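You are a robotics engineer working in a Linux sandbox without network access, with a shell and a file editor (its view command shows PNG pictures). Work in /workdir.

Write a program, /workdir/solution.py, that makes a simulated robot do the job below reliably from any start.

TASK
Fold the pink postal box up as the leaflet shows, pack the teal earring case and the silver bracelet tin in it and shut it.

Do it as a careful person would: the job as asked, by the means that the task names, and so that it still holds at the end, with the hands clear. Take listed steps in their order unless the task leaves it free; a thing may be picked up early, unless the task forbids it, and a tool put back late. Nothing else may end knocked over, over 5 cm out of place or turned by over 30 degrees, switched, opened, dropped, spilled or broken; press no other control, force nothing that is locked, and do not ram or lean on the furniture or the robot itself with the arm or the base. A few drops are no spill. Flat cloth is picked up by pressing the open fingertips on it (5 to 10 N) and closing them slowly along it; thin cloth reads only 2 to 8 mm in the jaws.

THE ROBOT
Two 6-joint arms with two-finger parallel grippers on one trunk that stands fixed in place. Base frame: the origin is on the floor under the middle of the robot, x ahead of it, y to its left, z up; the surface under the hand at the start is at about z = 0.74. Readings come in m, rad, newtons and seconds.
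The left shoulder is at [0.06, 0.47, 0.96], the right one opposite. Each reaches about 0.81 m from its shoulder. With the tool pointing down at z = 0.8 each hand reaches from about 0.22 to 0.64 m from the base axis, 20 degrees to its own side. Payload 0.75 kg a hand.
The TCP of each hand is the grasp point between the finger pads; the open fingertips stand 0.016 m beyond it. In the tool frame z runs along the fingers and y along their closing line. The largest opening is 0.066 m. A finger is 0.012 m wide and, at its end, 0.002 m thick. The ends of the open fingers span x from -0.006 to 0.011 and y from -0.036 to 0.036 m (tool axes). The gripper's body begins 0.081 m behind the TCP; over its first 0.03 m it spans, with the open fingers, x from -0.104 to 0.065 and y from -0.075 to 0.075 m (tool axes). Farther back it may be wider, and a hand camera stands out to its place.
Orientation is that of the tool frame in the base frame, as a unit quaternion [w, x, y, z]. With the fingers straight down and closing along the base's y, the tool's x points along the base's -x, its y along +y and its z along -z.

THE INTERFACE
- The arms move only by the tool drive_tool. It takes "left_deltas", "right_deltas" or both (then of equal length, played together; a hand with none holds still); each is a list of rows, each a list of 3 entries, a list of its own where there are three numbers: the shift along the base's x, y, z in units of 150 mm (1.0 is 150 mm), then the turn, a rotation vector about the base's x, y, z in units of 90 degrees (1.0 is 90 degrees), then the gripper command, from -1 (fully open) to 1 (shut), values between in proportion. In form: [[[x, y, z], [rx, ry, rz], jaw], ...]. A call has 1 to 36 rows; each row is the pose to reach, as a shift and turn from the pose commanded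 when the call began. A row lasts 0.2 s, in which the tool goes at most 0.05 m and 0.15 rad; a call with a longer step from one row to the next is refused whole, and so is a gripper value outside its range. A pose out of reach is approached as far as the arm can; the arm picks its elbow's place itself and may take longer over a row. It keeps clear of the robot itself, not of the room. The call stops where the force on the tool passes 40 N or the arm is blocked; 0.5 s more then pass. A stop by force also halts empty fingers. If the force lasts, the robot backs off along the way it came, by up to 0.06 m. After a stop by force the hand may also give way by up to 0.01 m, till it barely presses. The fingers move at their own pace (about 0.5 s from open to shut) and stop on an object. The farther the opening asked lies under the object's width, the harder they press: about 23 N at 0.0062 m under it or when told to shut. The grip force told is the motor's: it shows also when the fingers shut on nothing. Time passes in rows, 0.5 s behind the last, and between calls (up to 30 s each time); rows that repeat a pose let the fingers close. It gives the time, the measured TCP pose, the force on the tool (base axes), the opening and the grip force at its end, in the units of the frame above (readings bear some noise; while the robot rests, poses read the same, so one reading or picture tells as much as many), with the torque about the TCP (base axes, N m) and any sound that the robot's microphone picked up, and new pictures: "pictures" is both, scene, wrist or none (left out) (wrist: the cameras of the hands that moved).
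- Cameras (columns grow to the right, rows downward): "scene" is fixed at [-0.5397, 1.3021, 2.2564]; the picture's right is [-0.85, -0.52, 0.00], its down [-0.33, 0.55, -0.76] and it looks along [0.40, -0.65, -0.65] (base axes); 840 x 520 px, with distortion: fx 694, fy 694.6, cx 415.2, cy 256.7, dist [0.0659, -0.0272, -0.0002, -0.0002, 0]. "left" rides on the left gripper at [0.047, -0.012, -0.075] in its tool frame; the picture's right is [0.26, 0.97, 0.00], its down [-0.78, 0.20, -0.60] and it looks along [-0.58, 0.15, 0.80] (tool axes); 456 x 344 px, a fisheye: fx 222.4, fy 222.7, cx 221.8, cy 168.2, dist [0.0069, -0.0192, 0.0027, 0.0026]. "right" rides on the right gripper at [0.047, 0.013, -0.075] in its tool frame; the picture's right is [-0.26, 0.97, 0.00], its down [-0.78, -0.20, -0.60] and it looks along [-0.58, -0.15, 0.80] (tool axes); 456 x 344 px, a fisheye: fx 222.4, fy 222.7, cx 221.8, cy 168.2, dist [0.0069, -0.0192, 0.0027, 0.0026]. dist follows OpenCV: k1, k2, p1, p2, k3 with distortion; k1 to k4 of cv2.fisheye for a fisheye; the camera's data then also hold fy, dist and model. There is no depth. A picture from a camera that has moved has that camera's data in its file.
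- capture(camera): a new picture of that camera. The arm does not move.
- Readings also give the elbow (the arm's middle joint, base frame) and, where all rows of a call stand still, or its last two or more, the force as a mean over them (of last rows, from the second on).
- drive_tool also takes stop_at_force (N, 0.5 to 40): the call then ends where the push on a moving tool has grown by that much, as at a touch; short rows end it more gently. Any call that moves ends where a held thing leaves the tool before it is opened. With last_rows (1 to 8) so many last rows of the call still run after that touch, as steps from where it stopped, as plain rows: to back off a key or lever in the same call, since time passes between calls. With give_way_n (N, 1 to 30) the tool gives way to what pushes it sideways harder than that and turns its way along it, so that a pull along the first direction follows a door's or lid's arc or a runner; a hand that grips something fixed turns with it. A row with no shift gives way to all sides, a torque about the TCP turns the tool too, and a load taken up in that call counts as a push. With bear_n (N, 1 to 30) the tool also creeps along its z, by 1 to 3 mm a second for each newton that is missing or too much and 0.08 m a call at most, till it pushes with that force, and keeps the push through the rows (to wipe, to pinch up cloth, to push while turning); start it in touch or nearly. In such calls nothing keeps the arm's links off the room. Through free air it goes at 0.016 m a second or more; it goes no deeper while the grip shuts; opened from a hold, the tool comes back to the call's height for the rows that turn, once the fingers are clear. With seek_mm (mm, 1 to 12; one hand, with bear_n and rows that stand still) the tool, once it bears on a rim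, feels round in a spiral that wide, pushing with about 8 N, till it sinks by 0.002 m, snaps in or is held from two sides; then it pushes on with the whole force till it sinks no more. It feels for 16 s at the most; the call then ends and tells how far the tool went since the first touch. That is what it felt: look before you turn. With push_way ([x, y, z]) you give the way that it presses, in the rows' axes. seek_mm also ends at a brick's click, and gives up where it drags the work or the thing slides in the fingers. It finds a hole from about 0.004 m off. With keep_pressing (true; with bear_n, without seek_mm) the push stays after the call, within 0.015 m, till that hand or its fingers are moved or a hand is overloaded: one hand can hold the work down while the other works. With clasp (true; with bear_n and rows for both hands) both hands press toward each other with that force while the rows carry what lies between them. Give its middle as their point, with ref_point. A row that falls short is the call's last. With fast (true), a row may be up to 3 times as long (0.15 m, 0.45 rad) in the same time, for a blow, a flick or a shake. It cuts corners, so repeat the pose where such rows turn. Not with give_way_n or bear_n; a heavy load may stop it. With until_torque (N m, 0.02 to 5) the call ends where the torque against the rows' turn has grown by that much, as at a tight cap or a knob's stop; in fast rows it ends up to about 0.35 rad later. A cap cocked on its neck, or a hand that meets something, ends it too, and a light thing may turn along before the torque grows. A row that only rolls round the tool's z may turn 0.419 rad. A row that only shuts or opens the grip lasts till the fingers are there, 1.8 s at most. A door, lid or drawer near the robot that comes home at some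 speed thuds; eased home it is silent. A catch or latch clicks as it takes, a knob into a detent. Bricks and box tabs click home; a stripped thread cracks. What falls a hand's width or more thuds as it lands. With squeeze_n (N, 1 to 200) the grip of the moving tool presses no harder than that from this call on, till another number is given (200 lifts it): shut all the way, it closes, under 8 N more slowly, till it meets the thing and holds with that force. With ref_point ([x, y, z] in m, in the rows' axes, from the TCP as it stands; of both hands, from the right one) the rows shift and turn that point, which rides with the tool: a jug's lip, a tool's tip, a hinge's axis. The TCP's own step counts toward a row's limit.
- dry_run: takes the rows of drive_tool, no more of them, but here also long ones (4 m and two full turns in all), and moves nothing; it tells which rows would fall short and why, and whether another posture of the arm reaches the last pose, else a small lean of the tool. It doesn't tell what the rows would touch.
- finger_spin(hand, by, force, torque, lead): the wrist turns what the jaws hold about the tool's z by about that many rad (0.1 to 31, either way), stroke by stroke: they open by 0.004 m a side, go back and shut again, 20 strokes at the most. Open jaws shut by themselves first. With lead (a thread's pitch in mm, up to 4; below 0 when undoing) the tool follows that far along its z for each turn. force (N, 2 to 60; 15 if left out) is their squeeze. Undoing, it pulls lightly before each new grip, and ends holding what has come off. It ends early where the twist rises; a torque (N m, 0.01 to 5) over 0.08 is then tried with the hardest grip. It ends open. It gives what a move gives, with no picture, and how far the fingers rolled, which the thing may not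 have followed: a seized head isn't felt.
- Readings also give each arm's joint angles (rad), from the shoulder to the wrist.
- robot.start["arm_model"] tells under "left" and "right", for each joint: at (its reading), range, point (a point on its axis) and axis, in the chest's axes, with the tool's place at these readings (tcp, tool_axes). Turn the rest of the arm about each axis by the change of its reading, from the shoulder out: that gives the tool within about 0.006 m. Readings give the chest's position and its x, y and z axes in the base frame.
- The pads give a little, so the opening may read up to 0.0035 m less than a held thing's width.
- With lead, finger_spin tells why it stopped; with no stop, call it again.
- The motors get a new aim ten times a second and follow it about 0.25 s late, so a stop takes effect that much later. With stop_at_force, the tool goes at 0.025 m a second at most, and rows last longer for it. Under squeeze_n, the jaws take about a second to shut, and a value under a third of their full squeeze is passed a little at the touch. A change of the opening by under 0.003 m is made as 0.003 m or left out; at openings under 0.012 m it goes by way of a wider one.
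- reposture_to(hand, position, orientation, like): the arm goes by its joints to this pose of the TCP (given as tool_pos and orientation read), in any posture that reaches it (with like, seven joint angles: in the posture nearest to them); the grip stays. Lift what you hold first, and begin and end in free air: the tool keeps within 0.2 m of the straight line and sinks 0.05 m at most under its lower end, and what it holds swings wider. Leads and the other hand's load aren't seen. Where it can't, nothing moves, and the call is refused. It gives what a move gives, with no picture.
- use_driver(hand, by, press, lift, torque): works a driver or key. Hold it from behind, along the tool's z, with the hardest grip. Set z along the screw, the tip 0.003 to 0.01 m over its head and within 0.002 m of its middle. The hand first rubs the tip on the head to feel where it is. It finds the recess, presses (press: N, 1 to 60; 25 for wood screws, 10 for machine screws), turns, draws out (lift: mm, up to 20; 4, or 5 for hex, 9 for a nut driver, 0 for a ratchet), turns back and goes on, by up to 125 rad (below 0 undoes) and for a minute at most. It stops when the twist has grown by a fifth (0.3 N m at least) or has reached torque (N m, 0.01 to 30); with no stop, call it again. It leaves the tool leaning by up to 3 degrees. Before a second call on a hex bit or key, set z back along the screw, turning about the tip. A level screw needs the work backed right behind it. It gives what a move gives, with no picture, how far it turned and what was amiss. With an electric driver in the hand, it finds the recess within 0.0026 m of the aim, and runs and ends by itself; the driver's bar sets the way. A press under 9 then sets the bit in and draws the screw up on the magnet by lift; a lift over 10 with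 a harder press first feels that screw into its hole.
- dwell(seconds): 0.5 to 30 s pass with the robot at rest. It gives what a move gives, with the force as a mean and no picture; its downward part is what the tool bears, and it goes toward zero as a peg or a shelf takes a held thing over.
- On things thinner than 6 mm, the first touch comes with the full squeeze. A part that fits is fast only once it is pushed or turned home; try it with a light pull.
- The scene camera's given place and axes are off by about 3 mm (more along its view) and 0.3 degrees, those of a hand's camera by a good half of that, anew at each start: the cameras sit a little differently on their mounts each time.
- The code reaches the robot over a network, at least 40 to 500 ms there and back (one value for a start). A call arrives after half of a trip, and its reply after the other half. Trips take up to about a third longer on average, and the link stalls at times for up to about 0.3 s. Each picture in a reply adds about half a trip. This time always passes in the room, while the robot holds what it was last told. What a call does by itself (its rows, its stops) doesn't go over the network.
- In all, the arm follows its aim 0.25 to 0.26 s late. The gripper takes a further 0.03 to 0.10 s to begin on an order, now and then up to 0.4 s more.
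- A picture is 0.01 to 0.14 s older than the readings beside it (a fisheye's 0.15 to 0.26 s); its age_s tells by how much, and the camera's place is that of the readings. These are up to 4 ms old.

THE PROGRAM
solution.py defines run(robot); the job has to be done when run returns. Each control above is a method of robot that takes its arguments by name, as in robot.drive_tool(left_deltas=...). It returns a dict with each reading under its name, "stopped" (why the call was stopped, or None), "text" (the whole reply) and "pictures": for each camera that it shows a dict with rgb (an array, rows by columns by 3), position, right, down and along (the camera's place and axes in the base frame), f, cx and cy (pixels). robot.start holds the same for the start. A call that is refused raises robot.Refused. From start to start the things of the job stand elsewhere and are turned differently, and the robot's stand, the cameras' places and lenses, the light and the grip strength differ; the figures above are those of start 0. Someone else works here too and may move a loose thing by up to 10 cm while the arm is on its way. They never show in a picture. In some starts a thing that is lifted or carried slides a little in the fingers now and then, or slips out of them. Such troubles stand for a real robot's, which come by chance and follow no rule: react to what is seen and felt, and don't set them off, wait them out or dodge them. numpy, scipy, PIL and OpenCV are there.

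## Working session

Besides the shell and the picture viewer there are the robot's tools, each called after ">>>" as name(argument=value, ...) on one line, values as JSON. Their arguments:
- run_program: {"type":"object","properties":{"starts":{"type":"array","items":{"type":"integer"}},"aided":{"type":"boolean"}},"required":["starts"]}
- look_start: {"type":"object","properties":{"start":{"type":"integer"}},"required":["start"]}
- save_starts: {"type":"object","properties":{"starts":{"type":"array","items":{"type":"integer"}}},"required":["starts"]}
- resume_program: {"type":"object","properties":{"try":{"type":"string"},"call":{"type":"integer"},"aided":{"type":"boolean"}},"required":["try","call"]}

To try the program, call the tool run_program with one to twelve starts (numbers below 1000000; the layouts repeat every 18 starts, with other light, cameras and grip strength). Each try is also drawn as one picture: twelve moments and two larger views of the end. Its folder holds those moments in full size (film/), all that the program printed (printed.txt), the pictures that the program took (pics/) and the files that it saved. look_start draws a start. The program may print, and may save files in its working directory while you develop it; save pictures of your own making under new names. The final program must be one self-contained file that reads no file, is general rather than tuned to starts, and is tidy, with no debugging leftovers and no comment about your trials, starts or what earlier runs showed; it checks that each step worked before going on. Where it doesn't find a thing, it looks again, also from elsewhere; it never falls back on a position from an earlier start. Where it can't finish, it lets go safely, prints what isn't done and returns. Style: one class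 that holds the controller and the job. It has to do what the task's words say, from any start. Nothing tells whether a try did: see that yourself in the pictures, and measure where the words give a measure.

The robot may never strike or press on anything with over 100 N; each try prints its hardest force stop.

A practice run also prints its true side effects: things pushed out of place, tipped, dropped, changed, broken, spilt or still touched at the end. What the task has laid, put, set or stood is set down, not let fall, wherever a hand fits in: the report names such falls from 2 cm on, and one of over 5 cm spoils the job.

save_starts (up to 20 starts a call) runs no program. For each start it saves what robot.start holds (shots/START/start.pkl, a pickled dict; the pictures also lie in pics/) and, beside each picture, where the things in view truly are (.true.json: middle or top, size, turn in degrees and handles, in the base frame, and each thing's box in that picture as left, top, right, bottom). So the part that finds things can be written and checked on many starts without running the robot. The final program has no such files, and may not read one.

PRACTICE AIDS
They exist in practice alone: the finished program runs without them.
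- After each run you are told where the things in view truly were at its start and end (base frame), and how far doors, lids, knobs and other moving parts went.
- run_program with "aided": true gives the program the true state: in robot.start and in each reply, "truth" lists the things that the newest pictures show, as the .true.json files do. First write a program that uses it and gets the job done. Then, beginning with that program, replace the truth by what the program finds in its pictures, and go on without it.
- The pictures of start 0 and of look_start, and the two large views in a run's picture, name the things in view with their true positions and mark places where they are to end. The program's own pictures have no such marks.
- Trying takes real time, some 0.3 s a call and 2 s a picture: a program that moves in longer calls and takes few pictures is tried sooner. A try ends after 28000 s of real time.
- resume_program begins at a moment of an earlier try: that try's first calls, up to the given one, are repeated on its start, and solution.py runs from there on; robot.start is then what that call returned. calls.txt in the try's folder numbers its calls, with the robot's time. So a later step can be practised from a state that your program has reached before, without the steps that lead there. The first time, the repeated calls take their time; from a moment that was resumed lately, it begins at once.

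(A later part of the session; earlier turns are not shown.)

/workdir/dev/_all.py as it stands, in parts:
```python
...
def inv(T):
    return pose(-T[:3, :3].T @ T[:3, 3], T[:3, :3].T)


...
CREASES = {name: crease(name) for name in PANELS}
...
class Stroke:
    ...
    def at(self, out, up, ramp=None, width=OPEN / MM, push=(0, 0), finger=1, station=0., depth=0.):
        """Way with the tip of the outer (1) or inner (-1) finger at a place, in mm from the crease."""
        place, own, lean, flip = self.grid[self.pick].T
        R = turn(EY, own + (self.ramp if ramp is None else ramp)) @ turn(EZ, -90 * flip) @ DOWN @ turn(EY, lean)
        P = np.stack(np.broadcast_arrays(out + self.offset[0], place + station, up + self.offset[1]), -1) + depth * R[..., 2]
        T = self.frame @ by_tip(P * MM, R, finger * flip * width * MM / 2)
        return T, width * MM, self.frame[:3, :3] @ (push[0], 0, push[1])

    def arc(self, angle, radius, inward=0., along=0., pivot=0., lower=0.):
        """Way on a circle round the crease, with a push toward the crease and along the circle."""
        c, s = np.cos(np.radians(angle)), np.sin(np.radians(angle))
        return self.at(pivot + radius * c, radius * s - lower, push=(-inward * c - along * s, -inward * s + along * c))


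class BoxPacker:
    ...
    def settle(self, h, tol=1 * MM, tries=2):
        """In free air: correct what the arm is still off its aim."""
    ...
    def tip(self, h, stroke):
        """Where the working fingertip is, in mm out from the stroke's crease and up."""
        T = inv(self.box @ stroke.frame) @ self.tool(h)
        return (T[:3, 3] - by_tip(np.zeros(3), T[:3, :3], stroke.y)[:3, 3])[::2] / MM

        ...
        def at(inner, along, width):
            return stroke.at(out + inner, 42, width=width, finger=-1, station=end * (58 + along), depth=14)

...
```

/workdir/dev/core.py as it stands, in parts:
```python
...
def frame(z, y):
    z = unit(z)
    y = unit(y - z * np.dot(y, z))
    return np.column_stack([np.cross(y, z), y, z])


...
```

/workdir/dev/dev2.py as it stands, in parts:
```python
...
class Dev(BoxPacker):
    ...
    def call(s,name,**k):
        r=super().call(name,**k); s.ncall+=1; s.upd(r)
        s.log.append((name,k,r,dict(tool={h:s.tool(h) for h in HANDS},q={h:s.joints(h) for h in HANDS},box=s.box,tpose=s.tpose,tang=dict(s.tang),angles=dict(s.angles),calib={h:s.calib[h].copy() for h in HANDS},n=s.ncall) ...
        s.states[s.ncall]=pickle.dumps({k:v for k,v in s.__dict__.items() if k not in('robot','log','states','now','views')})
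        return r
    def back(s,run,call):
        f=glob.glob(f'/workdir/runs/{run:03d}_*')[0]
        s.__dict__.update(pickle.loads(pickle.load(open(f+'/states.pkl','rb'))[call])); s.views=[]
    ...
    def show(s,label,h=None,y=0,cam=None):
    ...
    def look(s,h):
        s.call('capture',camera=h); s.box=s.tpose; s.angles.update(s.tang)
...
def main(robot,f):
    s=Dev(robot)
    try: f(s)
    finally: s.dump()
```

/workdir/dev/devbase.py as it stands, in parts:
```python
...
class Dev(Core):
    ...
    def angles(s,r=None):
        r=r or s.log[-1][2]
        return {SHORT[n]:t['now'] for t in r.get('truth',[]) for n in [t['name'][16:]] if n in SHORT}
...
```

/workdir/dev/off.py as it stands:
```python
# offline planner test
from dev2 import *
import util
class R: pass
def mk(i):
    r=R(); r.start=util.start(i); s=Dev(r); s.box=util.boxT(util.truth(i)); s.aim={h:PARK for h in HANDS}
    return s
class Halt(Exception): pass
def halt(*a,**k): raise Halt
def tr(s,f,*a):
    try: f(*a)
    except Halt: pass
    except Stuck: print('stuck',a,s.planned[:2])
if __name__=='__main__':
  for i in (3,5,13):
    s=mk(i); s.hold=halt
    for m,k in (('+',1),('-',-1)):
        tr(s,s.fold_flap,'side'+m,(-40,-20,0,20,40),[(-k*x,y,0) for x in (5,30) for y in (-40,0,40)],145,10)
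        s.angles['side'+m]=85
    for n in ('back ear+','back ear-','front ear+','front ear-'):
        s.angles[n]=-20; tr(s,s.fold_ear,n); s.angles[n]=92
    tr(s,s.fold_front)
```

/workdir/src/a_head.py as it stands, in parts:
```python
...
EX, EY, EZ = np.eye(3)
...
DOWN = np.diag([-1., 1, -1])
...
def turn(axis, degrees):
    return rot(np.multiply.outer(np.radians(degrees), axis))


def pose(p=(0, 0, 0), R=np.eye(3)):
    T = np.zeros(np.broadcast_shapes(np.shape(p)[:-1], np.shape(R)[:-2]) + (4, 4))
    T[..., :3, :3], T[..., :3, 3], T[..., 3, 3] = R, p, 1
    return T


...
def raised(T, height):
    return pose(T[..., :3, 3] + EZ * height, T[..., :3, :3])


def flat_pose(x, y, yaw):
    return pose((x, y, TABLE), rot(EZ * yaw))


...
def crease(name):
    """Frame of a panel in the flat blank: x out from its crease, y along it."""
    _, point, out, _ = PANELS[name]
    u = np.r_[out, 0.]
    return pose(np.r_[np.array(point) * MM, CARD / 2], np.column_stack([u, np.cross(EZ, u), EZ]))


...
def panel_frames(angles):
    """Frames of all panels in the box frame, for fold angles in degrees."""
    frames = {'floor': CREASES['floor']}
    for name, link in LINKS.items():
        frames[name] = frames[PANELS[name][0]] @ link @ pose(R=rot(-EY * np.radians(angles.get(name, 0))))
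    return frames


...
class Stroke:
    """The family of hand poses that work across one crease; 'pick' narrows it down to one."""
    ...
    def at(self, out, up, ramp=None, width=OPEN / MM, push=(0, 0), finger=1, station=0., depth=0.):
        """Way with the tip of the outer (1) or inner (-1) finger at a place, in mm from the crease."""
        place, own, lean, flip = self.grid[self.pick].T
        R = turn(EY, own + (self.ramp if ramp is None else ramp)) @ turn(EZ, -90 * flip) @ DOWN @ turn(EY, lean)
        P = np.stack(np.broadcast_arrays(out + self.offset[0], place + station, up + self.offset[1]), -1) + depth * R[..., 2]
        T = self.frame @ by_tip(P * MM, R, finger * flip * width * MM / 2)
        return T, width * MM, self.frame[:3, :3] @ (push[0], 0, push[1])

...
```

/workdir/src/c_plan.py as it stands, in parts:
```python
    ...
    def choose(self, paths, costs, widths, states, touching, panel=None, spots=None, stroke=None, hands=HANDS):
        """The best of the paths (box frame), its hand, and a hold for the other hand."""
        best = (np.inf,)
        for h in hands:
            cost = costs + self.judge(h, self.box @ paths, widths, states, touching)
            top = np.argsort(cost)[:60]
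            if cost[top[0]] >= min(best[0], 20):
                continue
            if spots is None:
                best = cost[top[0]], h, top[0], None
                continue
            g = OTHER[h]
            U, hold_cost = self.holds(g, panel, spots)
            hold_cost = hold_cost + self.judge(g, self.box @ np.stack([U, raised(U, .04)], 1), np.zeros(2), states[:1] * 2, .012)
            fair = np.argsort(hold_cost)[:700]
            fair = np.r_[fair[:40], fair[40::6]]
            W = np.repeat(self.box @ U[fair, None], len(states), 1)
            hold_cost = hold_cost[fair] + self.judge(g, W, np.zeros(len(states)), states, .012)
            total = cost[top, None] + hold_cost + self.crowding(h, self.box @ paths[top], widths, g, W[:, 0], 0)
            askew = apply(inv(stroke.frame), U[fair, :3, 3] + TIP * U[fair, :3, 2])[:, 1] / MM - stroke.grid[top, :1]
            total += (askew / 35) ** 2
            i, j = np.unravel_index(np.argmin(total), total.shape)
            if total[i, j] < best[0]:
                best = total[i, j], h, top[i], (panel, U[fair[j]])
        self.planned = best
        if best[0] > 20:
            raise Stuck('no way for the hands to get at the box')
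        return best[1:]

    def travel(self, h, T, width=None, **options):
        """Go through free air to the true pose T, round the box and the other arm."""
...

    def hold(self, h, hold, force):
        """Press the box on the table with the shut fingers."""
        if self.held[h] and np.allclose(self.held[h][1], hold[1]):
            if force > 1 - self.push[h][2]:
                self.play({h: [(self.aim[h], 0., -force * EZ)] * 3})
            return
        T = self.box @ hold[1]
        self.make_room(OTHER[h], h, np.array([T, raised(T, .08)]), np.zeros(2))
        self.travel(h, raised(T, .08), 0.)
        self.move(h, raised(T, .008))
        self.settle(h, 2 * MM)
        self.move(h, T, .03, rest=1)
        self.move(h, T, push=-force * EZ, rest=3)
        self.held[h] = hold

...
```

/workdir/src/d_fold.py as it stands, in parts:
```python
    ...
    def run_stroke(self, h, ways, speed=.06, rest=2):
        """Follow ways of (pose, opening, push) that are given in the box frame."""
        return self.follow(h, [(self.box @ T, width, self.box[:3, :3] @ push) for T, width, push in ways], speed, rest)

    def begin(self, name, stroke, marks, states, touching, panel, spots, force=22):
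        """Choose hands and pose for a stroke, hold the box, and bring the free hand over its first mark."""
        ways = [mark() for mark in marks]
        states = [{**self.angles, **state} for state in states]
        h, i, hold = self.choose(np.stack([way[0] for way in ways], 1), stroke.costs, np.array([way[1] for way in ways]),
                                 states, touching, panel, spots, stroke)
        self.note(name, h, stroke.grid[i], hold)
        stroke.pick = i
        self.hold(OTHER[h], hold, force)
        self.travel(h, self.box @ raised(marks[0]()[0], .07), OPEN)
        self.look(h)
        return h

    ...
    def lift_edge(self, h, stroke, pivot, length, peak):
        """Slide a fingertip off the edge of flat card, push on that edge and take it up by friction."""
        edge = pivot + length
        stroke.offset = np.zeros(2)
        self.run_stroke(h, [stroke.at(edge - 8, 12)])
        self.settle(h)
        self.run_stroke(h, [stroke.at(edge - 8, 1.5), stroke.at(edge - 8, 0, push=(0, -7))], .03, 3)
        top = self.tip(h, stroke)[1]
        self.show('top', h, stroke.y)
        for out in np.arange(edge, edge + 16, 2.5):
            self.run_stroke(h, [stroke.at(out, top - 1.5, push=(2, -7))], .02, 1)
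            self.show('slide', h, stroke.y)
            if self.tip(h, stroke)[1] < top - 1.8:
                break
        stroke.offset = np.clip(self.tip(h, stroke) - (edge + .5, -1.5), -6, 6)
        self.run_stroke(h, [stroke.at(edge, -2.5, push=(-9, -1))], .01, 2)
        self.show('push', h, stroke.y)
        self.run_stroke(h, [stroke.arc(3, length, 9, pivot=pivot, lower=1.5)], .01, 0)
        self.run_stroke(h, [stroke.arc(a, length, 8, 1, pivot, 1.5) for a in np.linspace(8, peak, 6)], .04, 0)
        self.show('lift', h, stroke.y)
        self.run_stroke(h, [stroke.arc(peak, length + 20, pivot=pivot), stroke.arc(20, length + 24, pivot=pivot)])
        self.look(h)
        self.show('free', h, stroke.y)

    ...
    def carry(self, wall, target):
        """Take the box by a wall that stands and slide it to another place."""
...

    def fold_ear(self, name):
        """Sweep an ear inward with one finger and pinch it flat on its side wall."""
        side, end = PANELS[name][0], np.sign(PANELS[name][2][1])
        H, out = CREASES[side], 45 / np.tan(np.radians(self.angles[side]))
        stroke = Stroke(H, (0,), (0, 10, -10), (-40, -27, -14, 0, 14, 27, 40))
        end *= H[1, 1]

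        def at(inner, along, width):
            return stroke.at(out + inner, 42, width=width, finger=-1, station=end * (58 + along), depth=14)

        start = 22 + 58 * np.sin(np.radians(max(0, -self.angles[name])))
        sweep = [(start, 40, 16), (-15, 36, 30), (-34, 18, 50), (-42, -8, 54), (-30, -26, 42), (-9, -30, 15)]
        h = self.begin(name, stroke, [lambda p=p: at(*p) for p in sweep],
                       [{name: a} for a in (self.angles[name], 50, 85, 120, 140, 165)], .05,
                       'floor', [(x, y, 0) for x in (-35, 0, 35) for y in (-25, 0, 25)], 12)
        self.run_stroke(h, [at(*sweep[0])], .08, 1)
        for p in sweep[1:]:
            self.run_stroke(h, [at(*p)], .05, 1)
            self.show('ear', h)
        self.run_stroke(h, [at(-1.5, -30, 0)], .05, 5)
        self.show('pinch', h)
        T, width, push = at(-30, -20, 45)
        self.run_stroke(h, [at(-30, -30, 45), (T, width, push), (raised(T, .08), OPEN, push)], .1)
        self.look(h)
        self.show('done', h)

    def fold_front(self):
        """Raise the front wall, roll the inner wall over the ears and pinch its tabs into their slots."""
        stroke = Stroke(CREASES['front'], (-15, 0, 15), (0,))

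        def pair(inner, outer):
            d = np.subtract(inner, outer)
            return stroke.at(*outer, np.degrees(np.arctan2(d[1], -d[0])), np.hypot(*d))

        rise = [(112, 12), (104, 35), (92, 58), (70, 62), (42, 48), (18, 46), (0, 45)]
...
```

>>> resume_program(try="016_start3", call=17, aided=true)

```text
start 3: the program ran to its end; ended at 210 s after 104 calls; force stops 0; side effects: post box is still touched; picture: runs/026_start3/film.png
truly, at the start (base frame, m): pink postal box middle [0.387, 0.05, 0.741], turned 160.0 degrees; teal earring case middle [0.391, -0.354, 0.757], turned 170.0 degrees; pink postal box inside top [0.387, 0.048, 0.743], turned 160.0 degrees; silver bracelet tin middle [0.366, -0.441, 0.757], turned 164.0 degrees; pink postal box back wall middle [0.356, -0.035, 0.741], turned to -0.0 degrees (shut 90.0, open 0.0); grey order pad middle [0.378, -0.398, 0.744], turned 164.0 degrees; pink postal box right side middle [0.279, 0.09, 0.741], turned to -0.0 degrees (shut 90.0, open 0.0); pink postal box right back ear middle [0.248, 0.008, 0.741], turned to 0.0 degrees (shut 90.0, open 0.0); pink postal box front wall middle [0.419, 0.135, 0.741], turned to -0.0 degrees (shut 90.0, open 0.0); pink postal box left side middle [0.496, 0.01, 0.741], turned to -0.0 degrees (shut 90.0, open 0.0); pink postal box lid flap middle [0.298, -0.191, 0.741], turned to -0.0 degrees (shut 90.0, open 0.0); pink postal box lid middle [0.326, -0.115, 0.741], turned to -0.0 degrees (shut 90.0, open 0.0); pink postal box right front ear middle [0.309, 0.172, 0.741], turned to -0.0 degrees (shut 90.0, open 0.0); pink postal box left back ear middle [0.465, -0.072, 0.741], turned to 0.0 degrees (shut 90.0, open 0.0);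 pink postal box wall top middle [0.43, 0.165, 0.741], turned to -0.0 degrees (shut 90.0, open 0.0); pink postal box left lid wing middle [0.421, -0.154, 0.741], turned to 0.0 degrees (shut 90.0, open 0.0)
truly, at the end (base frame, m): pink postal box middle [0.378, -0.021, 0.741], turned 177.0 degrees; pink postal box inside top [0.378, -0.023, 0.743], turned 177.0 degrees; silver bracelet tin middle [0.367, -0.446, 0.757], turned 163.0 degrees; pink postal box right side middle [0.286, -0.017, 0.77], turned to 79.3 degrees (shut 90.0, open 0.0); pink postal box front wall middle [0.382, 0.07, 0.742], turned to 0.0 degrees (shut 90.0, open 0.0); pink postal box back wall middle [0.374, -0.112, 0.741], turned to 0.1 degrees (shut 90.0, open 0.0); pink postal box right front ear middle [0.29, 0.071, 0.77], turned to -0.7 degrees (shut 90.0, open 0.0); pink postal box right back ear middle [0.282, -0.104, 0.77], turned to -0.7 degrees (shut 90.0, open 0.0); pink postal box left side middle [0.469, -0.025, 0.77], turned to 80.5 degrees (shut 90.0, open 0.0); pink postal box left back ear middle [0.465, -0.113, 0.77], turned to -0.7 degrees (shut 90.0, open 0.0); pink postal box wall top middle [0.384, 0.102, 0.742], turned to -0.0 degrees (shut 90.0, open 0.0); pink postal box left front ear middle [0.473, 0.062, 0.77], turned to -0.7 degrees (shut 90.0, open 0.0); pink postal box inner wall middle [0.385, 0.134, 0.742], turned to -0.0 degrees (shut 90.0, open 0.0); pink postal box lid middle [0.369, -0.197, 0.742], turned to -0.1 degrees (shut 90.0, open 0.0); pink postal box left lid wing middle [0.472, -0.205, 0.742], turned to 0.6 degrees (shut 90.0, open 0.0); pink postal box right lid wing middle [0.267, -0.195, 0.742], turned to 0.0 degrees (shut 90.0, open 0.0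)
truly, parts that move: pink postal box back wall turns from 90 (shut) to 0 (open) degrees: -0 at the start, -0.1 to 0.1 on the way, 0.1 at the end; pink postal box right side turns from 90 (shut) to 0 (open) degrees: -0 at the start, -0.1 to 138.4 on the way, 79.3 at the end; pink postal box right back ear turns from 90 (shut) to 0 (open) degrees: 0 at the start, -7.4 to 0.2 on the way, -0.7 at the end; pink postal box front wall turns from 90 (shut) to 0 (open) degrees: -0 at the start, -0 to 0.1 on the way, 0 at the end; pink postal box left side turns from 90 (shut) to 0 (open) degrees: -0 at the start, -0.1 to 140.6 on the way, 80.5 at the end; pink postal box lid flap turns from 90 (shut) to 0 (open) degrees: -0 at the start, -0.1 to -0 on the way, -0.1 at the end; pink postal box lid turns from 90 (shut) to 0 (open) degrees: -0 at the start, -0.1 to 0.2 on the way, -0.1 at the end; pink postal box right front ear turns from 90 (shut) to 0 (open) degrees: -0 at the start, -7.5 to -0 on the way, -0.7 at the end
PLAN side+ left [20. 10. 45.  1.] cost 2.1 hold [-34.  38.] z[ 0.3 -0.6 -0.7]
top   #27 box -0,-0,0.0  | l [136.1  20.3   2.6] F[-1.  1.  7.] w66
slide #29 box -0,-0,0.0  | l [141.6  18.2   3. ] F[-8.  2.  2.] w65
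slide #31 box 0,0,0.0  | l [143.8  17.9   3. ] F[-7.  1.  2.] w66
slide #33 box 0,0,0.0  | l [149.   17.3   0.5] F[-8.  2.  1.] w66
push  #35 box -0,0,0.0  | l [143.8  17.5   1.3] F[ 9. -3.  1.] w66
lift  #38 box -0,0,0.1  | l [118.1  12.2  41.6] F[ 1.  0. -5.] w66
free  #41 box 0,0,-0.0  | l [167.4  19.1  29.7] F[-0. -2. -1.] w66
top   #46 box 0,-0,-0.0  | l [134.3  19.2   2.8] F[-1.  0.  8.] w66
slide #48 box 0,-0,-0.0  | l [140.2  16.2   2.9] F[-8.  3.  3.] w65
slide #50 box 0,-0,-0.0  | l [141.4  15.6   3.1] F[-8.  3.  1.] w65
slide #52 box 0,-0,-0.0  | l [149.9  14.4   0.4] F[-4.  1.  2.] w66
push  #54 box 0,0,-0.0  | l [143.9  15.7   0.7] F[12. -5.  6.] w66
lift  #57 box -0,-0,0.0 s+=12 | l [131.3  15.6  37.4] F[ 8. -0. -4.] w66
free  #60 box 0,0,0.0  | l [168.   16.9  30.1] F[ 1. -1.  0.] w66
in    #63 box 0,0,0.1 s+=24 | l [138.5  18.2  18.6] F[ 8. -3. -5.] w66
over  #65 box -0,0,0.1 s+=137 eB+=-5 eF+=-5 | l [56.2 20.6 30.6] F[0. 3. 2.] w66
over  #68 box -0,0,0.0 s+=138 eB+=-7 eF+=-8 | l [55.7 18.8 30. ] F[2. 1. 2.] w66
done  #72 box 0,0,0.0 s+=79 eB+=-1 eF+=-1 | l [130.4  19.  113.2] F[-2.  1.  0.] w66
PLAN carry left [0. 0. 0. 1.] cost 0.0 
moved #86 box 0,0,-0.0  | l [86.6  1.5 86.4] F[-2.  4. -1.] w40
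PLAN side- right [-40.  10. -45.  -1.] cost 3.2 hold [31.  8.] z[ 0.1  0.6 -0.8]
top   #99 box 0,-0,-0.1  | r [-139.8   38.1    4.7] F[-4. -2.  8.] w66
slide #101 box 0,-0,-0.1  | r [-144.5   38.8    2.3] F[ 9.  5. 11.] w65
push  #103 box 1,-0,-0.3  | r [-142.9   39.1    2.7] F[-6.  1.  1.] w66
lift  #106 box 5,1,-2.4 s-=41 | r [-129.1   39.3   40.4] F[-15.  -4.  -2.] w66
free  #109 box 0,0,0.0 s-=16 | r [-167.3   29.2   31.8] F[8. 5. 2.] w66
in    #112 box 0,0,-0.0 s-=40 | r [-128.2   41.3   25.6] F[-12.  -7.  -6.] w66
over  #114 box 0,0,-0.1 s-=139 eB-=-10 eF-=-10 | r [-53.6  41.8  32.1] F[-5.  1.  5.] w66
over  #117 box 0,0,-0.1 s-=141 eB-=-12 eF-=-12 | r [-52.5  41.9  32. ] F[-3. -0.  2.] w66
done  #121 box 0,-0,-0.0 s-=80 eB-=-1 eF-=-1 | r [-125.8   39.7  111.4] F[ 1.  2. -2.] w66
```

```bash
cd /workdir; cat > solution.py <<'E'
import sys; sys.path.insert(0,'/workdir/dev')
from dev2 import *
def trial(s,h,stroke,N,D,speed,slideD=10):
    edge=58; stroke.offset=np.zeros(2)
    s.run_stroke(h,[stroke.at(edge-8,12)])
    s.run_stroke(h,[stroke.at(edge-8,1.5),stroke.at(edge-8,0,push=(0,-slideD))],.03,3)
    top=s.tip(h,stroke)[1]
    for out in np.arange(edge,edge+16,2.):
        s.run_stroke(h,[stroke.at(out,top-1.5,push=(2,-slideD))],.02,1)
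        a=s.tip(h,stroke)
        if a[1]<top-1.8: break
    stroke.offset=np.array([0,a[1]+1.5])
    s.run_stroke(h,[stroke.at(edge,-1.5,push=(-N,-D))],.01,3); b=s.tip(h,stroke); F=s.box[:3,:3].T@s.now[h+'_contact_force']
    s.run_stroke(h,[stroke.at(edge,-1.5,push=(-N,0))]+[stroke.arc(x,58,N,0,0,1.5) for x in (4,8,12)],speed,2); c=s.tip(h,stroke)
    s.call('capture',camera=h); ang=s.tang['side+']; d=inv(s.box)@s.tpose
    print(f'N{N} D{D} v{speed} top {top:.1f} drop {a.round(1)} push {b.round(1)} F{F.round(0)} lift {c.round(1)} ang {ang:.1f} slip {c[1]-a[1]-58*np.sin(np.radians(ang)):.1f} box {d[0,3]*1e3:.1f}')
    s.run_stroke(h,[stroke.at(edge+12,18)],.1,0); s.look(h)
def job(s):
    s.back(26,41); h='left'
    for ramp,lean in ((10,45),(3,30),(18,30)):
        stroke=Stroke(CREASES['side+'],(20,),(ramp,),(lean,)); stroke.pick=0
        print(ramp,lean)
        s.run_stroke(h,[stroke.at(70,30)]); s.settle(h)
        for N,D,v in ((6,3,.02),(10,1,.02),(10,4,.02),(14,4,.02),(10,4,.06)): trial(s,h,stroke,N,D,v)
def run(robot): main(robot,job)
E
```

```text
(no output)
```

>>> resume_program(try="026_start3", call=41, aided=true)

```text
start 3: the program ran to its end; ended at 289 s after 157 calls; force stops 0; side effects: post box is still touched; picture: runs/027_start3/film.png
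truly, at the start (base frame, m): pink postal box middle [0.387, 0.05, 0.741], turned 160.0 degrees; teal earring case middle [0.391, -0.354, 0.757], turned 170.0 degrees; pink postal box inside top [0.387, 0.048, 0.743], turned 160.0 degrees; silver bracelet tin middle [0.366, -0.441, 0.757], turned 164.0 degrees; pink postal box back wall middle [0.356, -0.035, 0.741], turned to -0.0 degrees (shut 90.0, open 0.0); grey order pad middle [0.378, -0.398, 0.744], turned 164.0 degrees; pink postal box right side middle [0.279, 0.09, 0.741], turned to -0.0 degrees (shut 90.0, open 0.0); pink postal box right back ear middle [0.248, 0.008, 0.741], turned to 0.0 degrees (shut 90.0, open 0.0); pink postal box front wall middle [0.419, 0.135, 0.741], turned to -0.0 degrees (shut 90.0, open 0.0); pink postal box left side middle [0.496, 0.01, 0.741], turned to -0.0 degrees (shut 90.0, open 0.0); pink postal box lid flap middle [0.298, -0.191, 0.741], turned to -0.0 degrees (shut 90.0, open 0.0); pink postal box lid middle [0.326, -0.115, 0.741], turned to -0.0 degrees (shut 90.0, open 0.0); pink postal box right front ear middle [0.309, 0.172, 0.741], turned to -0.0 degrees (shut 90.0, open 0.0); pink postal box left back ear middle [0.465, -0.072, 0.741], turned to 0.0 degrees (shut 90.0, open 0.0); pink postal box wall top middle [0.43, 0.165, 0.741], turned to -0.0 degrees (shut 90.0, open 0.0); pink postal box left lid wing middle [0.421, -0.154, 0.741], turned to 0.0 degrees (shut 90.0, open 0.0)
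truly, at the end (base frame, m): pink postal box middle [0.408, 0.038, 0.741], turned 160.0 degrees; teal earring case middle [0.391, -0.354, 0.757], turned 170.0 degrees; pink postal box inside top [0.407, 0.036, 0.743], turned 160.0 degrees; pink postal box right side middle [0.299, 0.078, 0.742], turned to 0.1 degrees (shut 90.0, open 0.0); pink postal box back wall middle [0.376, -0.048, 0.742], turned to 0.2 degrees (shut 90.0, open 0.0); pink postal box left back ear middle [0.486, -0.084, 0.742], turned to 0.2 degrees (shut 90.0, open 0.0); pink postal box right back ear middle [0.269, -0.005, 0.742], turned to 0.3 degrees (shut 90.0, open 0.0); pink postal box left side middle [0.516, -0.002, 0.742], turned to 0.2 degrees (shut 90.0, open 0.0); pink postal box right front ear middle [0.329, 0.16, 0.742], turned to 0.1 degrees (shut 90.0, open 0.0); pink postal box lid middle [0.347, -0.128, 0.742], turned to -0.2 degrees (shut 90.0, open 0.0); pink postal box front wall middle [0.439, 0.123, 0.742], turned to 0.5 degrees (shut 90.0, open 0.0); pink postal box left lid wing middle [0.443, -0.166, 0.742], turned to -0.0 degrees (shut 90.0, open 0.0); pink postal box left front ear middle [0.546, 0.08, 0.742], turned to -0.0 degrees (shut 90.0, open 0.0); pink postal box right lid wing middle [0.249, -0.095, 0.742], turned to -0.0 degrees (shut 90.0, open 0.0); pink postal box wall top middle [0.45, 0.153, 0.742], turned to -0.1 degrees (shut 90.0, open 0.0); pink postal box inner wall middle [0.461, 0.183, 0.742], turned to -0.0 degrees (shut 90.0, open 0.0)
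truly, parts that move: pink postal box back wall turns from 90 (shut) to 0 (open) degrees: -0 at the start, -0 to 0.2 on the way, 0.2 at the end; pink postal box right side turns from 90 (shut) to 0 (open) degrees: -0 at the start, -0.1 to 10.1 on the way, 0.1 at the end; pink postal box right back ear turns from 90 (shut) to 0 (open) degrees: 0 at the start, 0 to 0.3 on the way, 0.3 at the end; pink postal box front wall turns from 90 (shut) to 0 (open) degrees: -0 at the start, -0 to 0.5 on the way, 0.5 at the end; pink postal box left side turns from 90 (shut) to 0 (open) degrees: -0 at the start, -0 to 0.2 on the way, 0.2 at the end; pink postal box lid flap turns from 90 (shut) to 0 (open) degrees: -0 at the start, -0 to -0 on the way, 0 at the end; pink postal box lid turns from 90 (shut) to 0 (open) degrees: -0 at the start, -0.2 to -0 on the way, -0.2 at the end; pink postal box right front ear turns from 90 (shut) to 0 (open) degrees: -0 at the start, -0 to 0.1 on the way, 0.1 at the end
10 45
N6 D3 v0.02 top 1.2 drop [61.4 -1. ] push [57.3 -0.8] F[10. -6.  8.] lift [56.9  6.2] ang 6.8 slip 0.4 box -0.2
N10 D1 v0.02 top 1.2 drop [62.4 -1.2] push [56.5 -0.8] F[13. -6.  5.] lift [54.4  5.5] ang 6.2 slip 0.4 box -2.5
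N10 D4 v0.02 top 1.3 drop [62.3 -1.1] push [56.7 -1.1] F[13. -8. 12.] lift [55.2  6.2] ang 7.0 slip 0.3 box -1.6
N14 D4 v0.02 top 1.1 drop [61.3 -1. ] push [55.8 -0.7] F[18. -6. 11.] lift [51.9  4.4] ang 5.3 slip -0.0 box -5.5
N10 D4 v0.06 top 1.2 drop [62. -1.] push [56.7 -1.1] F[13. -9. 14.] lift [56.4  5.6] ang 6.4 slip 0.1 box -0.6
3 30
N6 D3 v0.02 top 0.4 drop [65.7 -1.7] push [57.5 -1.5] F[ 8. -3.  4.] lift [56.7  6.6] ang 8.2 slip 0.0 box -0.0
N10 D1 v0.02 top 0.6 drop [65.5 -1.7] push [56.4 -1.4] F[13. -5.  5.] lift [55.1  5.7] ang 7.3 slip 0.0 box -1.6
N10 D4 v0.02 top 0.3 drop [64.4 -1.7] push [56.8 -1.6] F[13. -6.  9.] lift [56.2  4.7] ang 6.4 slip -0.1 box -0.7
N14 D4 v0.02 top 0.7 drop [67.3 -1.9] push [56.6 -1.6] F[17. -4.  7.] lift [53.4  5. ] ang 6.7 slip 0.1 box -3.5
N10 D4 v0.06 top 0.6 drop [66.4 -1.6] push [56.9 -1.6] F[13. -4.  7.] lift [55.6  5.7] ang 7.4 slip -0.1 box -0.9
18 30
N6 D3 v0.02 top 1.4 drop [62.6 -0.8] push [57.  -0.6] F[ 7. -0.  3.] lift [56.   9.5] ang 10.1 slip 0.2 box 0.0
N10 D1 v0.02 top 1.4 drop [61.6 -0.8] push [55.4 -0.6] F[12. -4.  4.] lift [54.7  7.7] ang 7.8 slip 0.6 box -1.9
N10 D4 v0.02 top 1.5 drop [61.9 -0.9] push [56.5 -0.6] F[11. -5.  9.] lift [55.5  7.8] ang 8.4 slip 0.3 box -0.7
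N14 D4 v0.02 top 1.5 drop [62.7 -0.6] push [55.8 -0.5] F[14. -4.  7.] lift [53.6  9. ] ang 9.7 slip -0.2 box -2.5
N10 D4 v0.06 top 1.5 drop [62.6 -1.1] push [56.2 -0.6] F[10. -3.  6.] lift [55.7  8.3] ang 8.8 slip 0.4 box -0.6
```

```bash
cd /workdir
python - <<'E'
p='src/d_fold.py'; t=open(p).read()
a=t.index("        self.run_stroke(h, [stroke.at(edge - 8, 1.5)"); b=t.index("        self.show('lift'")
t=t[:a]+'''        self.run_stroke(h, [stroke.at(edge - 8, 1.5), stroke.at(edge - 8, 0, push=(0, -10))], .03, 3)
        top = self.tip(h, stroke)[1]
        for out in np.arange(edge, edge + 16, 2.):
            self.run_stroke(h, [stroke.at(out, top - 1.5, push=(2, -10))], .02, 1)
            level = self.tip(h, stroke)[1]
            if level < top - 1.6:
                break
        stroke.offset[1] = level + 1.5
        down = 4
        for _ in range(3):
            self.run_stroke(h, [stroke.at(edge, -1.5, push=(-7, -down))], .01, 3)
            out, up = self.tip(h, stroke)
            self.show('push', h, stroke.y)
            if up < level + .7 and out < edge + 3:
                break
            down += 3 if up > level + .7 else -3
        stroke.offset[0] = np.clip(out + 1 - edge, -4, 4)
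        self.run_stroke(h, [stroke.at(edge, -1.5, push=(-7, 0))]
                        + [stroke.arc(a, length, 7 + a / 25, 0, pivot, 1.5) for a in np.linspace(4, peak, 9)], .04, 0)
'''+t[b:]
t=t.replace("""        stroke = Stroke(H, (0,), (0, 10, -10), (-40, -27, -14, 0, 14, 27, 40))
        end *= H[1, 1]
""","""        end *= H[1, 1]
        stroke = Stroke(H, (0,), (5, 14, -3), end * np.array([15, 25, 35, 45]))
""")
t=t.replace("return stroke.at(out + inner, 42, width","return stroke.at(out + inner, 36, width")
t=t.replace("45 / np.tan(np.radians(self.angles[side]))","30 / np.tan(np.radians(self.angles[side]))")
t=t.replace("hold, force)\n        self.travel","hold, force)\n        self.travel")
open(p,'w').write(t)
p='src/a_head.py'; t=open(p).read()
t=t.replace("@ DOWN @ turn(EY, lean)","@ DOWN @ turn(EY, -lean * flip)")
open(p,'w').write(t)
p='src/c_plan.py'; t=open(p).read()
t=t.replace("total += (askew / 35) ** 2","total += (askew / 35) ** 2 * (len(set(stroke.grid[:, 0])) > 1)")
open(p,'w').write(t)
E
cat > solution.py <<'E'
import sys; sys.path.insert(0,'/workdir/dev')
from dev2 import *
def job(s):
    s.back(26,121)
    for n in ('back ear+','back ear-'): s.fold_ear(n)
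def run(robot): main(robot,job)
E
```

```text
(no output)
```

>>> resume_program(try="026_start3", call=121, aided=true)

```text
start 3: the program ran to its end; ended at 268 s after 42 calls; force stops 0; side effects: post box is still touched; picture: runs/028_start3/film.png
truly, at the start (base frame, m): pink postal box middle [0.387, 0.05, 0.741], turned 160.0 degrees; teal earring case middle [0.391, -0.354, 0.757], turned 170.0 degrees; pink postal box inside top [0.387, 0.048, 0.743], turned 160.0 degrees; silver bracelet tin middle [0.366, -0.441, 0.757], turned 164.0 degrees; pink postal box back wall middle [0.356, -0.035, 0.741], turned to -0.0 degrees (shut 90.0, open 0.0); grey order pad middle [0.378, -0.398, 0.744], turned 164.0 degrees; pink postal box right side middle [0.279, 0.09, 0.741], turned to -0.0 degrees (shut 90.0, open 0.0); pink postal box right back ear middle [0.248, 0.008, 0.741], turned to 0.0 degrees (shut 90.0, open 0.0); pink postal box front wall middle [0.419, 0.135, 0.741], turned to -0.0 degrees (shut 90.0, open 0.0); pink postal box left side middle [0.496, 0.01, 0.741], turned to -0.0 degrees (shut 90.0, open 0.0); pink postal box lid flap middle [0.298, -0.191, 0.741], turned to -0.0 degrees (shut 90.0, open 0.0); pink postal box lid middle [0.326, -0.115, 0.741], turned to -0.0 degrees (shut 90.0, open 0.0); pink postal box right front ear middle [0.309, 0.172, 0.741], turned to -0.0 degrees (shut 90.0, open 0.0); pink postal box left back ear middle [0.465, -0.072, 0.741], turned to 0.0 degrees (shut 90.0, open 0.0); pink postal box wall top middle [0.43, 0.165, 0.741], turned to -0.0 degrees (shut 90.0, open 0.0); pink postal box left lid wing middle [0.421, -0.154, 0.741], turned to 0.0 degrees (shut 90.0,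 open 0.0)
truly, at the end (base frame, m): pink postal box middle [0.377, -0.012, 0.741], turned 171.0 degrees; teal earring case middle [0.393, -0.36, 0.757], turned 170.0 degrees; pink postal box inside top [0.377, -0.014, 0.743], turned 171.0 degrees; silver bracelet tin middle [0.367, -0.446, 0.757], turned 163.0 degrees; pink postal box front wall middle [0.391, 0.078, 0.742], turned to 0.1 degrees (shut 90.0, open 0.0); pink postal box left side middle [0.468, -0.026, 0.77], turned to 80.5 degrees (shut 90.0, open 0.0); pink postal box left front ear middle [0.481, 0.06, 0.77], turned to -0.6 degrees (shut 90.0, open 0.0); pink postal box wall top middle [0.396, 0.11, 0.742], turned to -0.0 degrees (shut 90.0, open 0.0); pink postal box left back ear middle [0.453, -0.113, 0.77], turned to 1.0 degrees (shut 90.0, open 0.0); pink postal box inner wall middle [0.401, 0.141, 0.742], turned to -0.0 degrees (shut 90.0, open 0.0); pink postal box back wall middle [0.363, -0.102, 0.741], turned to 0.0 degrees (shut 90.0, open 0.0); pink postal box right side middle [0.286, 0.002, 0.77], turned to 78.9 degrees (shut 90.0, open 0.0); pink postal box right front ear middle [0.299, 0.089, 0.77], turned to -1.2 degrees (shut 90.0, open 0.0); pink postal box right back ear middle [0.272, -0.084, 0.77], turned to -1.1 degrees (shut 90.0, open 0.0); pink postal box left lid wing middle [0.451, -0.205, 0.742], turned to 0.5 degrees (shut 90.0, open 0.0); pink postal box lid middle [0.35, -0.186, 0.742], turned to -0.0 degrees (shut 90.0, open 0.0)
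truly, parts that move: pink postal box back wall turns from 90 (shut) to 0 (open) degrees: -0 at the start, -3.2 to 0.1 on the way, 0 at the end; pink postal box right side turns from 90 (shut) to 0 (open) degrees: -0 at the start, -0.1 to 138.4 on the way, 78.9 at the end; pink postal box right back ear turns from 90 (shut) to 0 (open) degrees: 0 at the start, -7.4 to 5.6 on the way, -1.1 at the end; pink postal box front wall turns from 90 (shut) to 0 (open) degrees: -0 at the start, -0 to 1.1 on the way, 0.1 at the end; pink postal box left side turns from 90 (shut) to 0 (open) degrees: -0 at the start, -0.1 to 140.6 on the way, 80.5 at the end; pink postal box lid flap turns from 90 (shut) to 0 (open) degrees: -0 at the start, -0 to -0 on the way, -0 at the end; pink postal box lid turns from 90 (shut) to 0 (open) degrees: -0 at the start, -0.1 to 2.2 on the way, -0 at the end; pink postal box right front ear turns from 90 (shut) to 0 (open) degrees: -0 at the start, -7.5 to -0 on the way, -1.2 at the end
PLAN back ear+ right [ 0. -3. 15.  1.] cost 3.2 hold [-34. -24.] z[ 0.   0.6 -0.8]
ear   #131 box -0,-0,0.0 back=-1 s+=113 eB+=6 s-=80 | r [98.5 91.2 21.5] F[6. 7. 2.] w30
ear   #133 box -6,-5,0.8 t1 back=-3 s+=131 front=1 lid=2 eF+=-1 | r [100.9  79.   22.1] F[10. 13.  7.] w50
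ear   #135 box -10,-9,0.9 back=0 s+=136 eB+=-2 lid=-0 eF+=-2 | r [98.7 52.2 24.6] F[ 7. 10.  6.] w54
ear   #137 box -10,-9,0.8 s+=127 eB+=-1 eF+=-1 | r [97.4 36.1 24.3] F[ 5. 10.  4.] w42
ear   #139 box -9,-9,0.9 s+=106 | r [101.3  29.2  24.2] F[-0. -0.  2.] w15
pinch #141 box -9,-9,0.9 s+=96 | r [103.4  30.3  23.8] F[ 0. -1. -1.] w0
done  #144 box 0,0,-0.0 s+=80 | r [ 99.9  36.9 104.3] F[-0. -3. -1.] w66
PLAN back ear- right [  0.   5. -25.   1.] cost 0.1 hold [-34. -24.] z[ 0.   0.6 -0.8]
ear   #150 box 0,-0,-0.0 s-=105 eB-=9 | r [-95.1  91.1  21.9] F[-12.  -6.  -5.] w30
ear   #152 box 3,-0,-1.7 back=-1 s-=107 lid=1 | r [-103.5   82.6   23.6] F[ 4. 10.  4.] w50
ear   #154 box 4,-1,-2.1 s-=108 | r [-107.9   64.2   24.4] F[ 3. 14.  3.] w54
ear   #156 box 4,-1,-2.5 eB-=8 | r [-104.7   36.4   24.4] F[ 6. 11.  3.] w42
ear   #158 box 4,-1,-2.5 back=0 s-=105 eB-=1 | r [-95.4  20.6  24.3] F[9. 9. 3.] w15
pinch #160 box 4,-1,-2.5 s-=97 | r [-97.3  20.1  24. ] F[-4. -3. -3.] w0
done  #163 box 0,0,-0.0 front=0 s-=80 lid=-0 | r [-100.3   20.7  101.3] F[-6. -6. -0.] w66
```

```bash
cd /workdir
python - <<'E'
p='src/d_fold.py'; t=open(p).read()
a=t.index("    def fold_ear"); b=t.index("    def fold_front")
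t=t[:a]+'''    def fold_ear(self, name, peak=170):
        """Grip an ear from above and turn it about its crease till it lies on its side wall."""
        side = PANELS[name][0]
        stroke = Stroke(panel_frames({side: 85})[name], (0,), (0,), (-24, -16, -8, 0, 8, 16))
        up = np.sign(stroke.frame[2, 1])

        def grip(angle, width=0., height=0.):
            _, _, lean, flip = stroke.grid[stroke.pick].T
            R = turn(EZ, up * lean) @ turn(EX, 90 * up) @ turn(EZ, 90 + 90 * flip)
            T = pose(np.array([34, up * (8 + height), 0]) * MM - R @ np.array([4.5 * MM, 0, TIP]), R)
            return stroke.frame @ pose(R=turn(-EY, angle)) @ T, width * MM, np.zeros(3)

        start = self.angles[name]
        marks = np.linspace(start, peak, 6)
        h = self.begin(name, stroke, [lambda a=a: grip(a, 30 * (a == start)) for a in marks],
                       [{name: a, side: 85} for a in marks], .06,
                       'floor', [(x, y, 0) for x in (-50, -25, 0, 25, 50) for y in (-30, 0, 30)], 16)
        self.run_stroke(h, [grip(start, 36, 30), grip(start, 36)], .1)
        self.settle(h, 2 * MM)
        self.run_stroke(h, [grip(start)], .1, 4)
        self.show('grip', h)
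        over = [grip(a) for a in np.linspace(start, peak, 12)]
        self.run_stroke(h, over[:7], .1, 0)
        self.show('half', h)
        for _ in range(2):
            self.run_stroke(h, over[7:], .1, 10)
            self.show('over', h)
            self.run_stroke(h, over[:6:-1], .1, 0)
        self.run_stroke(h, [grip(95), grip(95, 20), grip(95, 20, 60)], .1)
        self.look(h)
        self.show('done', h)

'''+t[b:]
t=t.replace("self.travel(h, self.box @ raised(marks[0]()[0], .07), OPEN)","T, width, _ = marks[0]()\n        self.travel(h, self.box @ raised(T, .07), width)")
open(p,'w').write(t)
E
cat > dev/t2.py <<'E'
from off import *
s=mk(3); s.hold=halt; s.angles.update({'side+':80,'side-':80})
for x,y in ((.378,-.021),(.38,.05),(.35,0)):
    s.box=flat_pose(x,y,np.radians(177)); print(x,y)
    for n in ('back ear+','back ear-','front ear+','front ear-'):
        t=time.time(); tr(s,s.fold_ear,n)
print(time.time()-t)
E
cd dev; python t2.py
```

```text
0.378 -0.021
PLAN back ear+ right [0. 0. 8. 1.] cost 0.9 hold [-57. -24.] z[-0.   0.4 -0.9]
PLAN back ear- right [ 0.  0.  8. -1.] cost 0.5 hold [ 54. -28.] z[-0.1  0.1 -1. ]
PLAN front ear+ left [0. 0. 8. 1.] cost 0.3 hold [-54.  30.] z[ 0.  -0.4 -0.9]
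stuck ('front ear-',) (inf,)
0.38 0.05
PLAN back ear+ left [ 0.  0. 16.  1.] cost 0.9 hold [-49.  30.] z[ 0.1 -0.7 -0.7]
stuck ('back ear-',) (inf,)
PLAN front ear+ left [0. 0. 0. 1.] cost 0.8 hold [-49.  30.] z[ 0.1 -0.7 -0.7]
PLAN front ear- left [ 0.  0.  8. -1.] cost 0.2 hold [54. 28.] z[-0.1 -0.2 -1. ]
0.35 0
PLAN back ear+ right [0. 0. 8. 1.] cost 2.5 hold [-54.   0.] z[ 0.   0.4 -0.9]
PLAN back ear- right [ 0.  0.  8. -1.] cost 0.3 hold [ 25. -30.] z[-0.   0.2 -1. ]
PLAN front ear+ left [0. 0. 8. 1.] cost 0.4 hold [-25.  29.] z[ 0.  -0.4 -0.9]
PLAN front ear- left [ 0.  0.  8. -1.] cost 1.5 hold [50. 30.] z[-0.  -0.2 -1. ]
0.21148967742919922
```

```bash
cd /workdir; cat > solution.py <<'E'
import sys; sys.path.insert(0,'/workdir/dev')
from dev2 import *
def job(s):
    s.back(26,121)
    for n in ('back ear+','back ear-'): s.fold_ear(n)
    s.carry('side+',flat_pose(.38,.04,np.pi))
    for n in ('front ear+','front ear-'): s.fold_ear(n)
def run(robot): main(robot,job)
E
```

```text
(no output)
```

>>> resume_program(try="026_start3", call=121, aided=true)

```text
start 3: the program ran to its end; ended at 464 s after 110 calls; force stops 0; side effects: post box is still touched; picture: runs/029_start3/film.png
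truly, at the start (base frame, m): pink postal box middle [0.387, 0.05, 0.741], turned 160.0 degrees; teal earring case middle [0.391, -0.354, 0.757], turned 170.0 degrees; pink postal box inside top [0.387, 0.048, 0.743], turned 160.0 degrees; silver bracelet tin middle [0.366, -0.441, 0.757], turned 164.0 degrees; pink postal box back wall middle [0.356, -0.035, 0.741], turned to -0.0 degrees (shut 90.0, open 0.0); grey order pad middle [0.378, -0.398, 0.744], turned 164.0 degrees; pink postal box right side middle [0.279, 0.09, 0.741], turned to -0.0 degrees (shut 90.0, open 0.0); pink postal box right back ear middle [0.248, 0.008, 0.741], turned to 0.0 degrees (shut 90.0, open 0.0); pink postal box front wall middle [0.419, 0.135, 0.741], turned to -0.0 degrees (shut 90.0, open 0.0); pink postal box left side middle [0.496, 0.01, 0.741], turned to -0.0 degrees (shut 90.0, open 0.0); pink postal box lid flap middle [0.298, -0.191, 0.741], turned to -0.0 degrees (shut 90.0, open 0.0); pink postal box lid middle [0.326, -0.115, 0.741], turned to -0.0 degrees (shut 90.0, open 0.0); pink postal box right front ear middle [0.309, 0.172, 0.741], turned to -0.0 degrees (shut 90.0, open 0.0); pink postal box left back ear middle [0.465, -0.072, 0.741], turned to 0.0 degrees (shut 90.0, open 0.0); pink postal box wall top middle [0.43, 0.165, 0.741], turned to -0.0 degrees (shut 90.0, open 0.0); pink postal box left lid wing middle [0.421, -0.154, 0.741], turned to 0.0 degrees (shut 90.0, open 0.0)
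truly, at the end (base frame, m): pink postal box middle [0.378, 0.039, 0.741], turned 176.0 degrees; pink postal box inside top [0.378, 0.037, 0.743], turned 176.0 degrees; pink postal box right side middle [0.287, 0.046, 0.77], turned to 80.1 degrees (shut 90.0, open 0.0); pink postal box right back ear middle [0.312, -0.015, 0.775], turned to 89.7 degrees (shut 90.0, open 0.0); pink postal box right front ear middle [0.32, 0.101, 0.775], turned to 91.1 degrees (shut 90.0, open 0.0); pink postal box left front ear middle [0.444, 0.093, 0.775], turned to 89.8 degrees (shut 90.0, open 0.0); pink postal box left side middle [0.469, 0.032, 0.77], turned to 81.2 degrees (shut 90.0, open 0.0); pink postal box back wall middle [0.372, -0.052, 0.741], turned to 0.1 degrees (shut 90.0, open 0.0); pink postal box front wall middle [0.385, 0.13, 0.742], turned to 0.3 degrees (shut 90.0, open 0.0); pink postal box left back ear middle [0.436, -0.025, 0.775], turned to 87.3 degrees (shut 90.0, open 0.0); pink postal box wall top middle [0.387, 0.162, 0.742], turned to -0.0 degrees (shut 90.0, open 0.0); pink postal box inner wall middle [0.39, 0.194, 0.742], turned to -0.0 degrees (shut 90.0, open 0.0); pink postal box lid middle [0.366, -0.137, 0.742], turned to -0.0 degrees (shut 90.0, open 0.0); pink postal box right lid wing middle [0.263, -0.132, 0.742], turned to 0.2 degrees (shut 90.0, open 0.0); pink postal box left lid wing middle [0.468, -0.147, 0.742], turned to 0.5 degrees (shut 90.0, open 0.0); pink postal box lid flap middle [0.36, -0.217, 0.742], turned to -0.0 degrees (shut 90.0, open 0.0)
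truly, parts that move: pink postal box back wall turns from 90 (shut) to 0 (open) degrees: -0 at the start, -0.6 to 0.1 on the way, 0.1 at the end; pink postal box right side turns from 90 (shut) to 0 (open) degrees: -0 at the start, -0 to 89.7 on the way, 80.1 at the end; pink postal box right back ear turns from 90 (shut) to 0 (open) degrees: 0 at the start, -0.7 to 152.7 on the way, 89.7 at the end; pink postal box front wall turns from 90 (shut) to 0 (open) degrees: -0 at the start, -0 to 0.5 on the way, 0.3 at the end; pink postal box left side turns from 90 (shut) to 0 (open) degrees: -0 at the start, -0 to 85 on the way, 81.2 at the end; pink postal box lid flap turns from 90 (shut) to 0 (open) degrees: -0 at the start, -0 to -0 on the way, -0 at the end; pink postal box lid turns from 90 (shut) to 0 (open) degrees: -0 at the start, -0.1 to 0.2 on the way, -0 at the end; pink postal box right front ear turns from 90 (shut) to 0 (open) degrees: -0 at the start, -0.7 to 154.7 on the way, 91.1 at the end
PLAN back ear+ right [0. 0. 8. 1.] cost 0.6 hold [-49. -29.] z[-0.   0.4 -0.9]
grip  #134 box 0,-0,0.0 s+=85 s-=80 | r [90.7 88.7 37.7] F[-1. -3.  2.] w2
half  #136 box 0,-0,0.0 eB+=92 | r [61.3 58.2 40. ] F[3. 8. 5.] w2
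over  #138 box 1,-1,1.0 s+=81 eB+=152 | r [78.4 33.  39.5] F[-2. -5.  5.] w5
over  #141 box 0,-1,1.5  | r [79.2 32.8 39.8] F[-3. -2.  4.] w5
done  #145 box 0,0,-0.0 s+=80 eB+=90 | r [67.6 57.  97.2] F[ 0.  3. -3.] w20
PLAN back ear- right [ 0.  0.  8. -1.] cost 1.1 hold [ 54. -28.] z[-0.1  0.1 -1. ]
grip  #158 box 0,-0,0.4 s-=84 | r [-88.6  89.3  37.4] F[ 2.  1. -0.] w2
half  #160 box 0,-1,0.3 eB-=92 | r [-59.   58.4  39.4] F[-12. -12.  -1.] w2
over  #162 box -4,-4,-4.4 s-=77 eB-=147 | r [-76.9  33.   39.8] F[4. 7. 6.] w6
over  #165 box -4,-5,-4.3 eB-=148 | r [-77.6  32.4  39.8] F[ 8. 12.  4.] w6
done  #169 box 0,0,-0.0 s-=81 eB-=88 | r [-65.8  58.2  96.2] F[-5. -6. -1.] w20
PLAN carry left [0. 0. 0. 1.] cost 0.0 
moved #184 box 0,0,0.0  | l [85.9  0.1 87.6] F[-1.  4. -0.] w40
PLAN front ear+ left [ 0.  0. 16.  1.] cost 2.2 hold [-0. 29.] z[ 0.2 -0.3 -0.9]
grip  #196 box 0,0,-0.1 s+=85 | l [ 90.3 -88.7  36.5] F[ 2. -5. -2.] w2
half  #198 box 0,-0,-0.2 s+=84 eF+=91 | l [ 58.4 -55.8  39.8] F[-5. 11. -7.] w2
over  #200 box 0,-1,-4.8 s+=80 eF+=154 | l [ 78.5 -26.7  38.4] F[-4.  2.  0.] w4
over  #203 box -0,-1,-5.9  | l [ 78.8 -26.4  38.3] F[-1. -3. -0.] w3
done  #207 box 0,0,0.0 eF+=91 | l [ 69.2 -47.2 100.9] F[-2.  3. -0.] w20
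PLAN front ear- left [ 0.  0.  8. -1.] cost 0.9 hold [54. -0.] z[-0.  -0.2 -1. ]
grip  #220 box 0,-0,0.0 s-=84 eF-=-1 | l [-90.4 -87.8  37. ] F[-2.  1.  1.] w2
half  #222 box 0,0,-0.1 s-=85 eF-=92 | l [-60.7 -57.1  39.8] F[-10.   8.   4.] w2
over  #224 box -2,2,1.4 s-=79 eF-=152 | l [-79.8 -31.3  38.6] F[ 2. -4.  7.] w6
over  #227 box -3,1,1.9  | l [-79.8 -30.7  38.6] F[-1. -2.  6.] w6
done  #231 box 0,0,-0.0 s-=81 eF-=90 | l [-65.5 -55.8  92.7] F[-5.  4. -1.] w20
```

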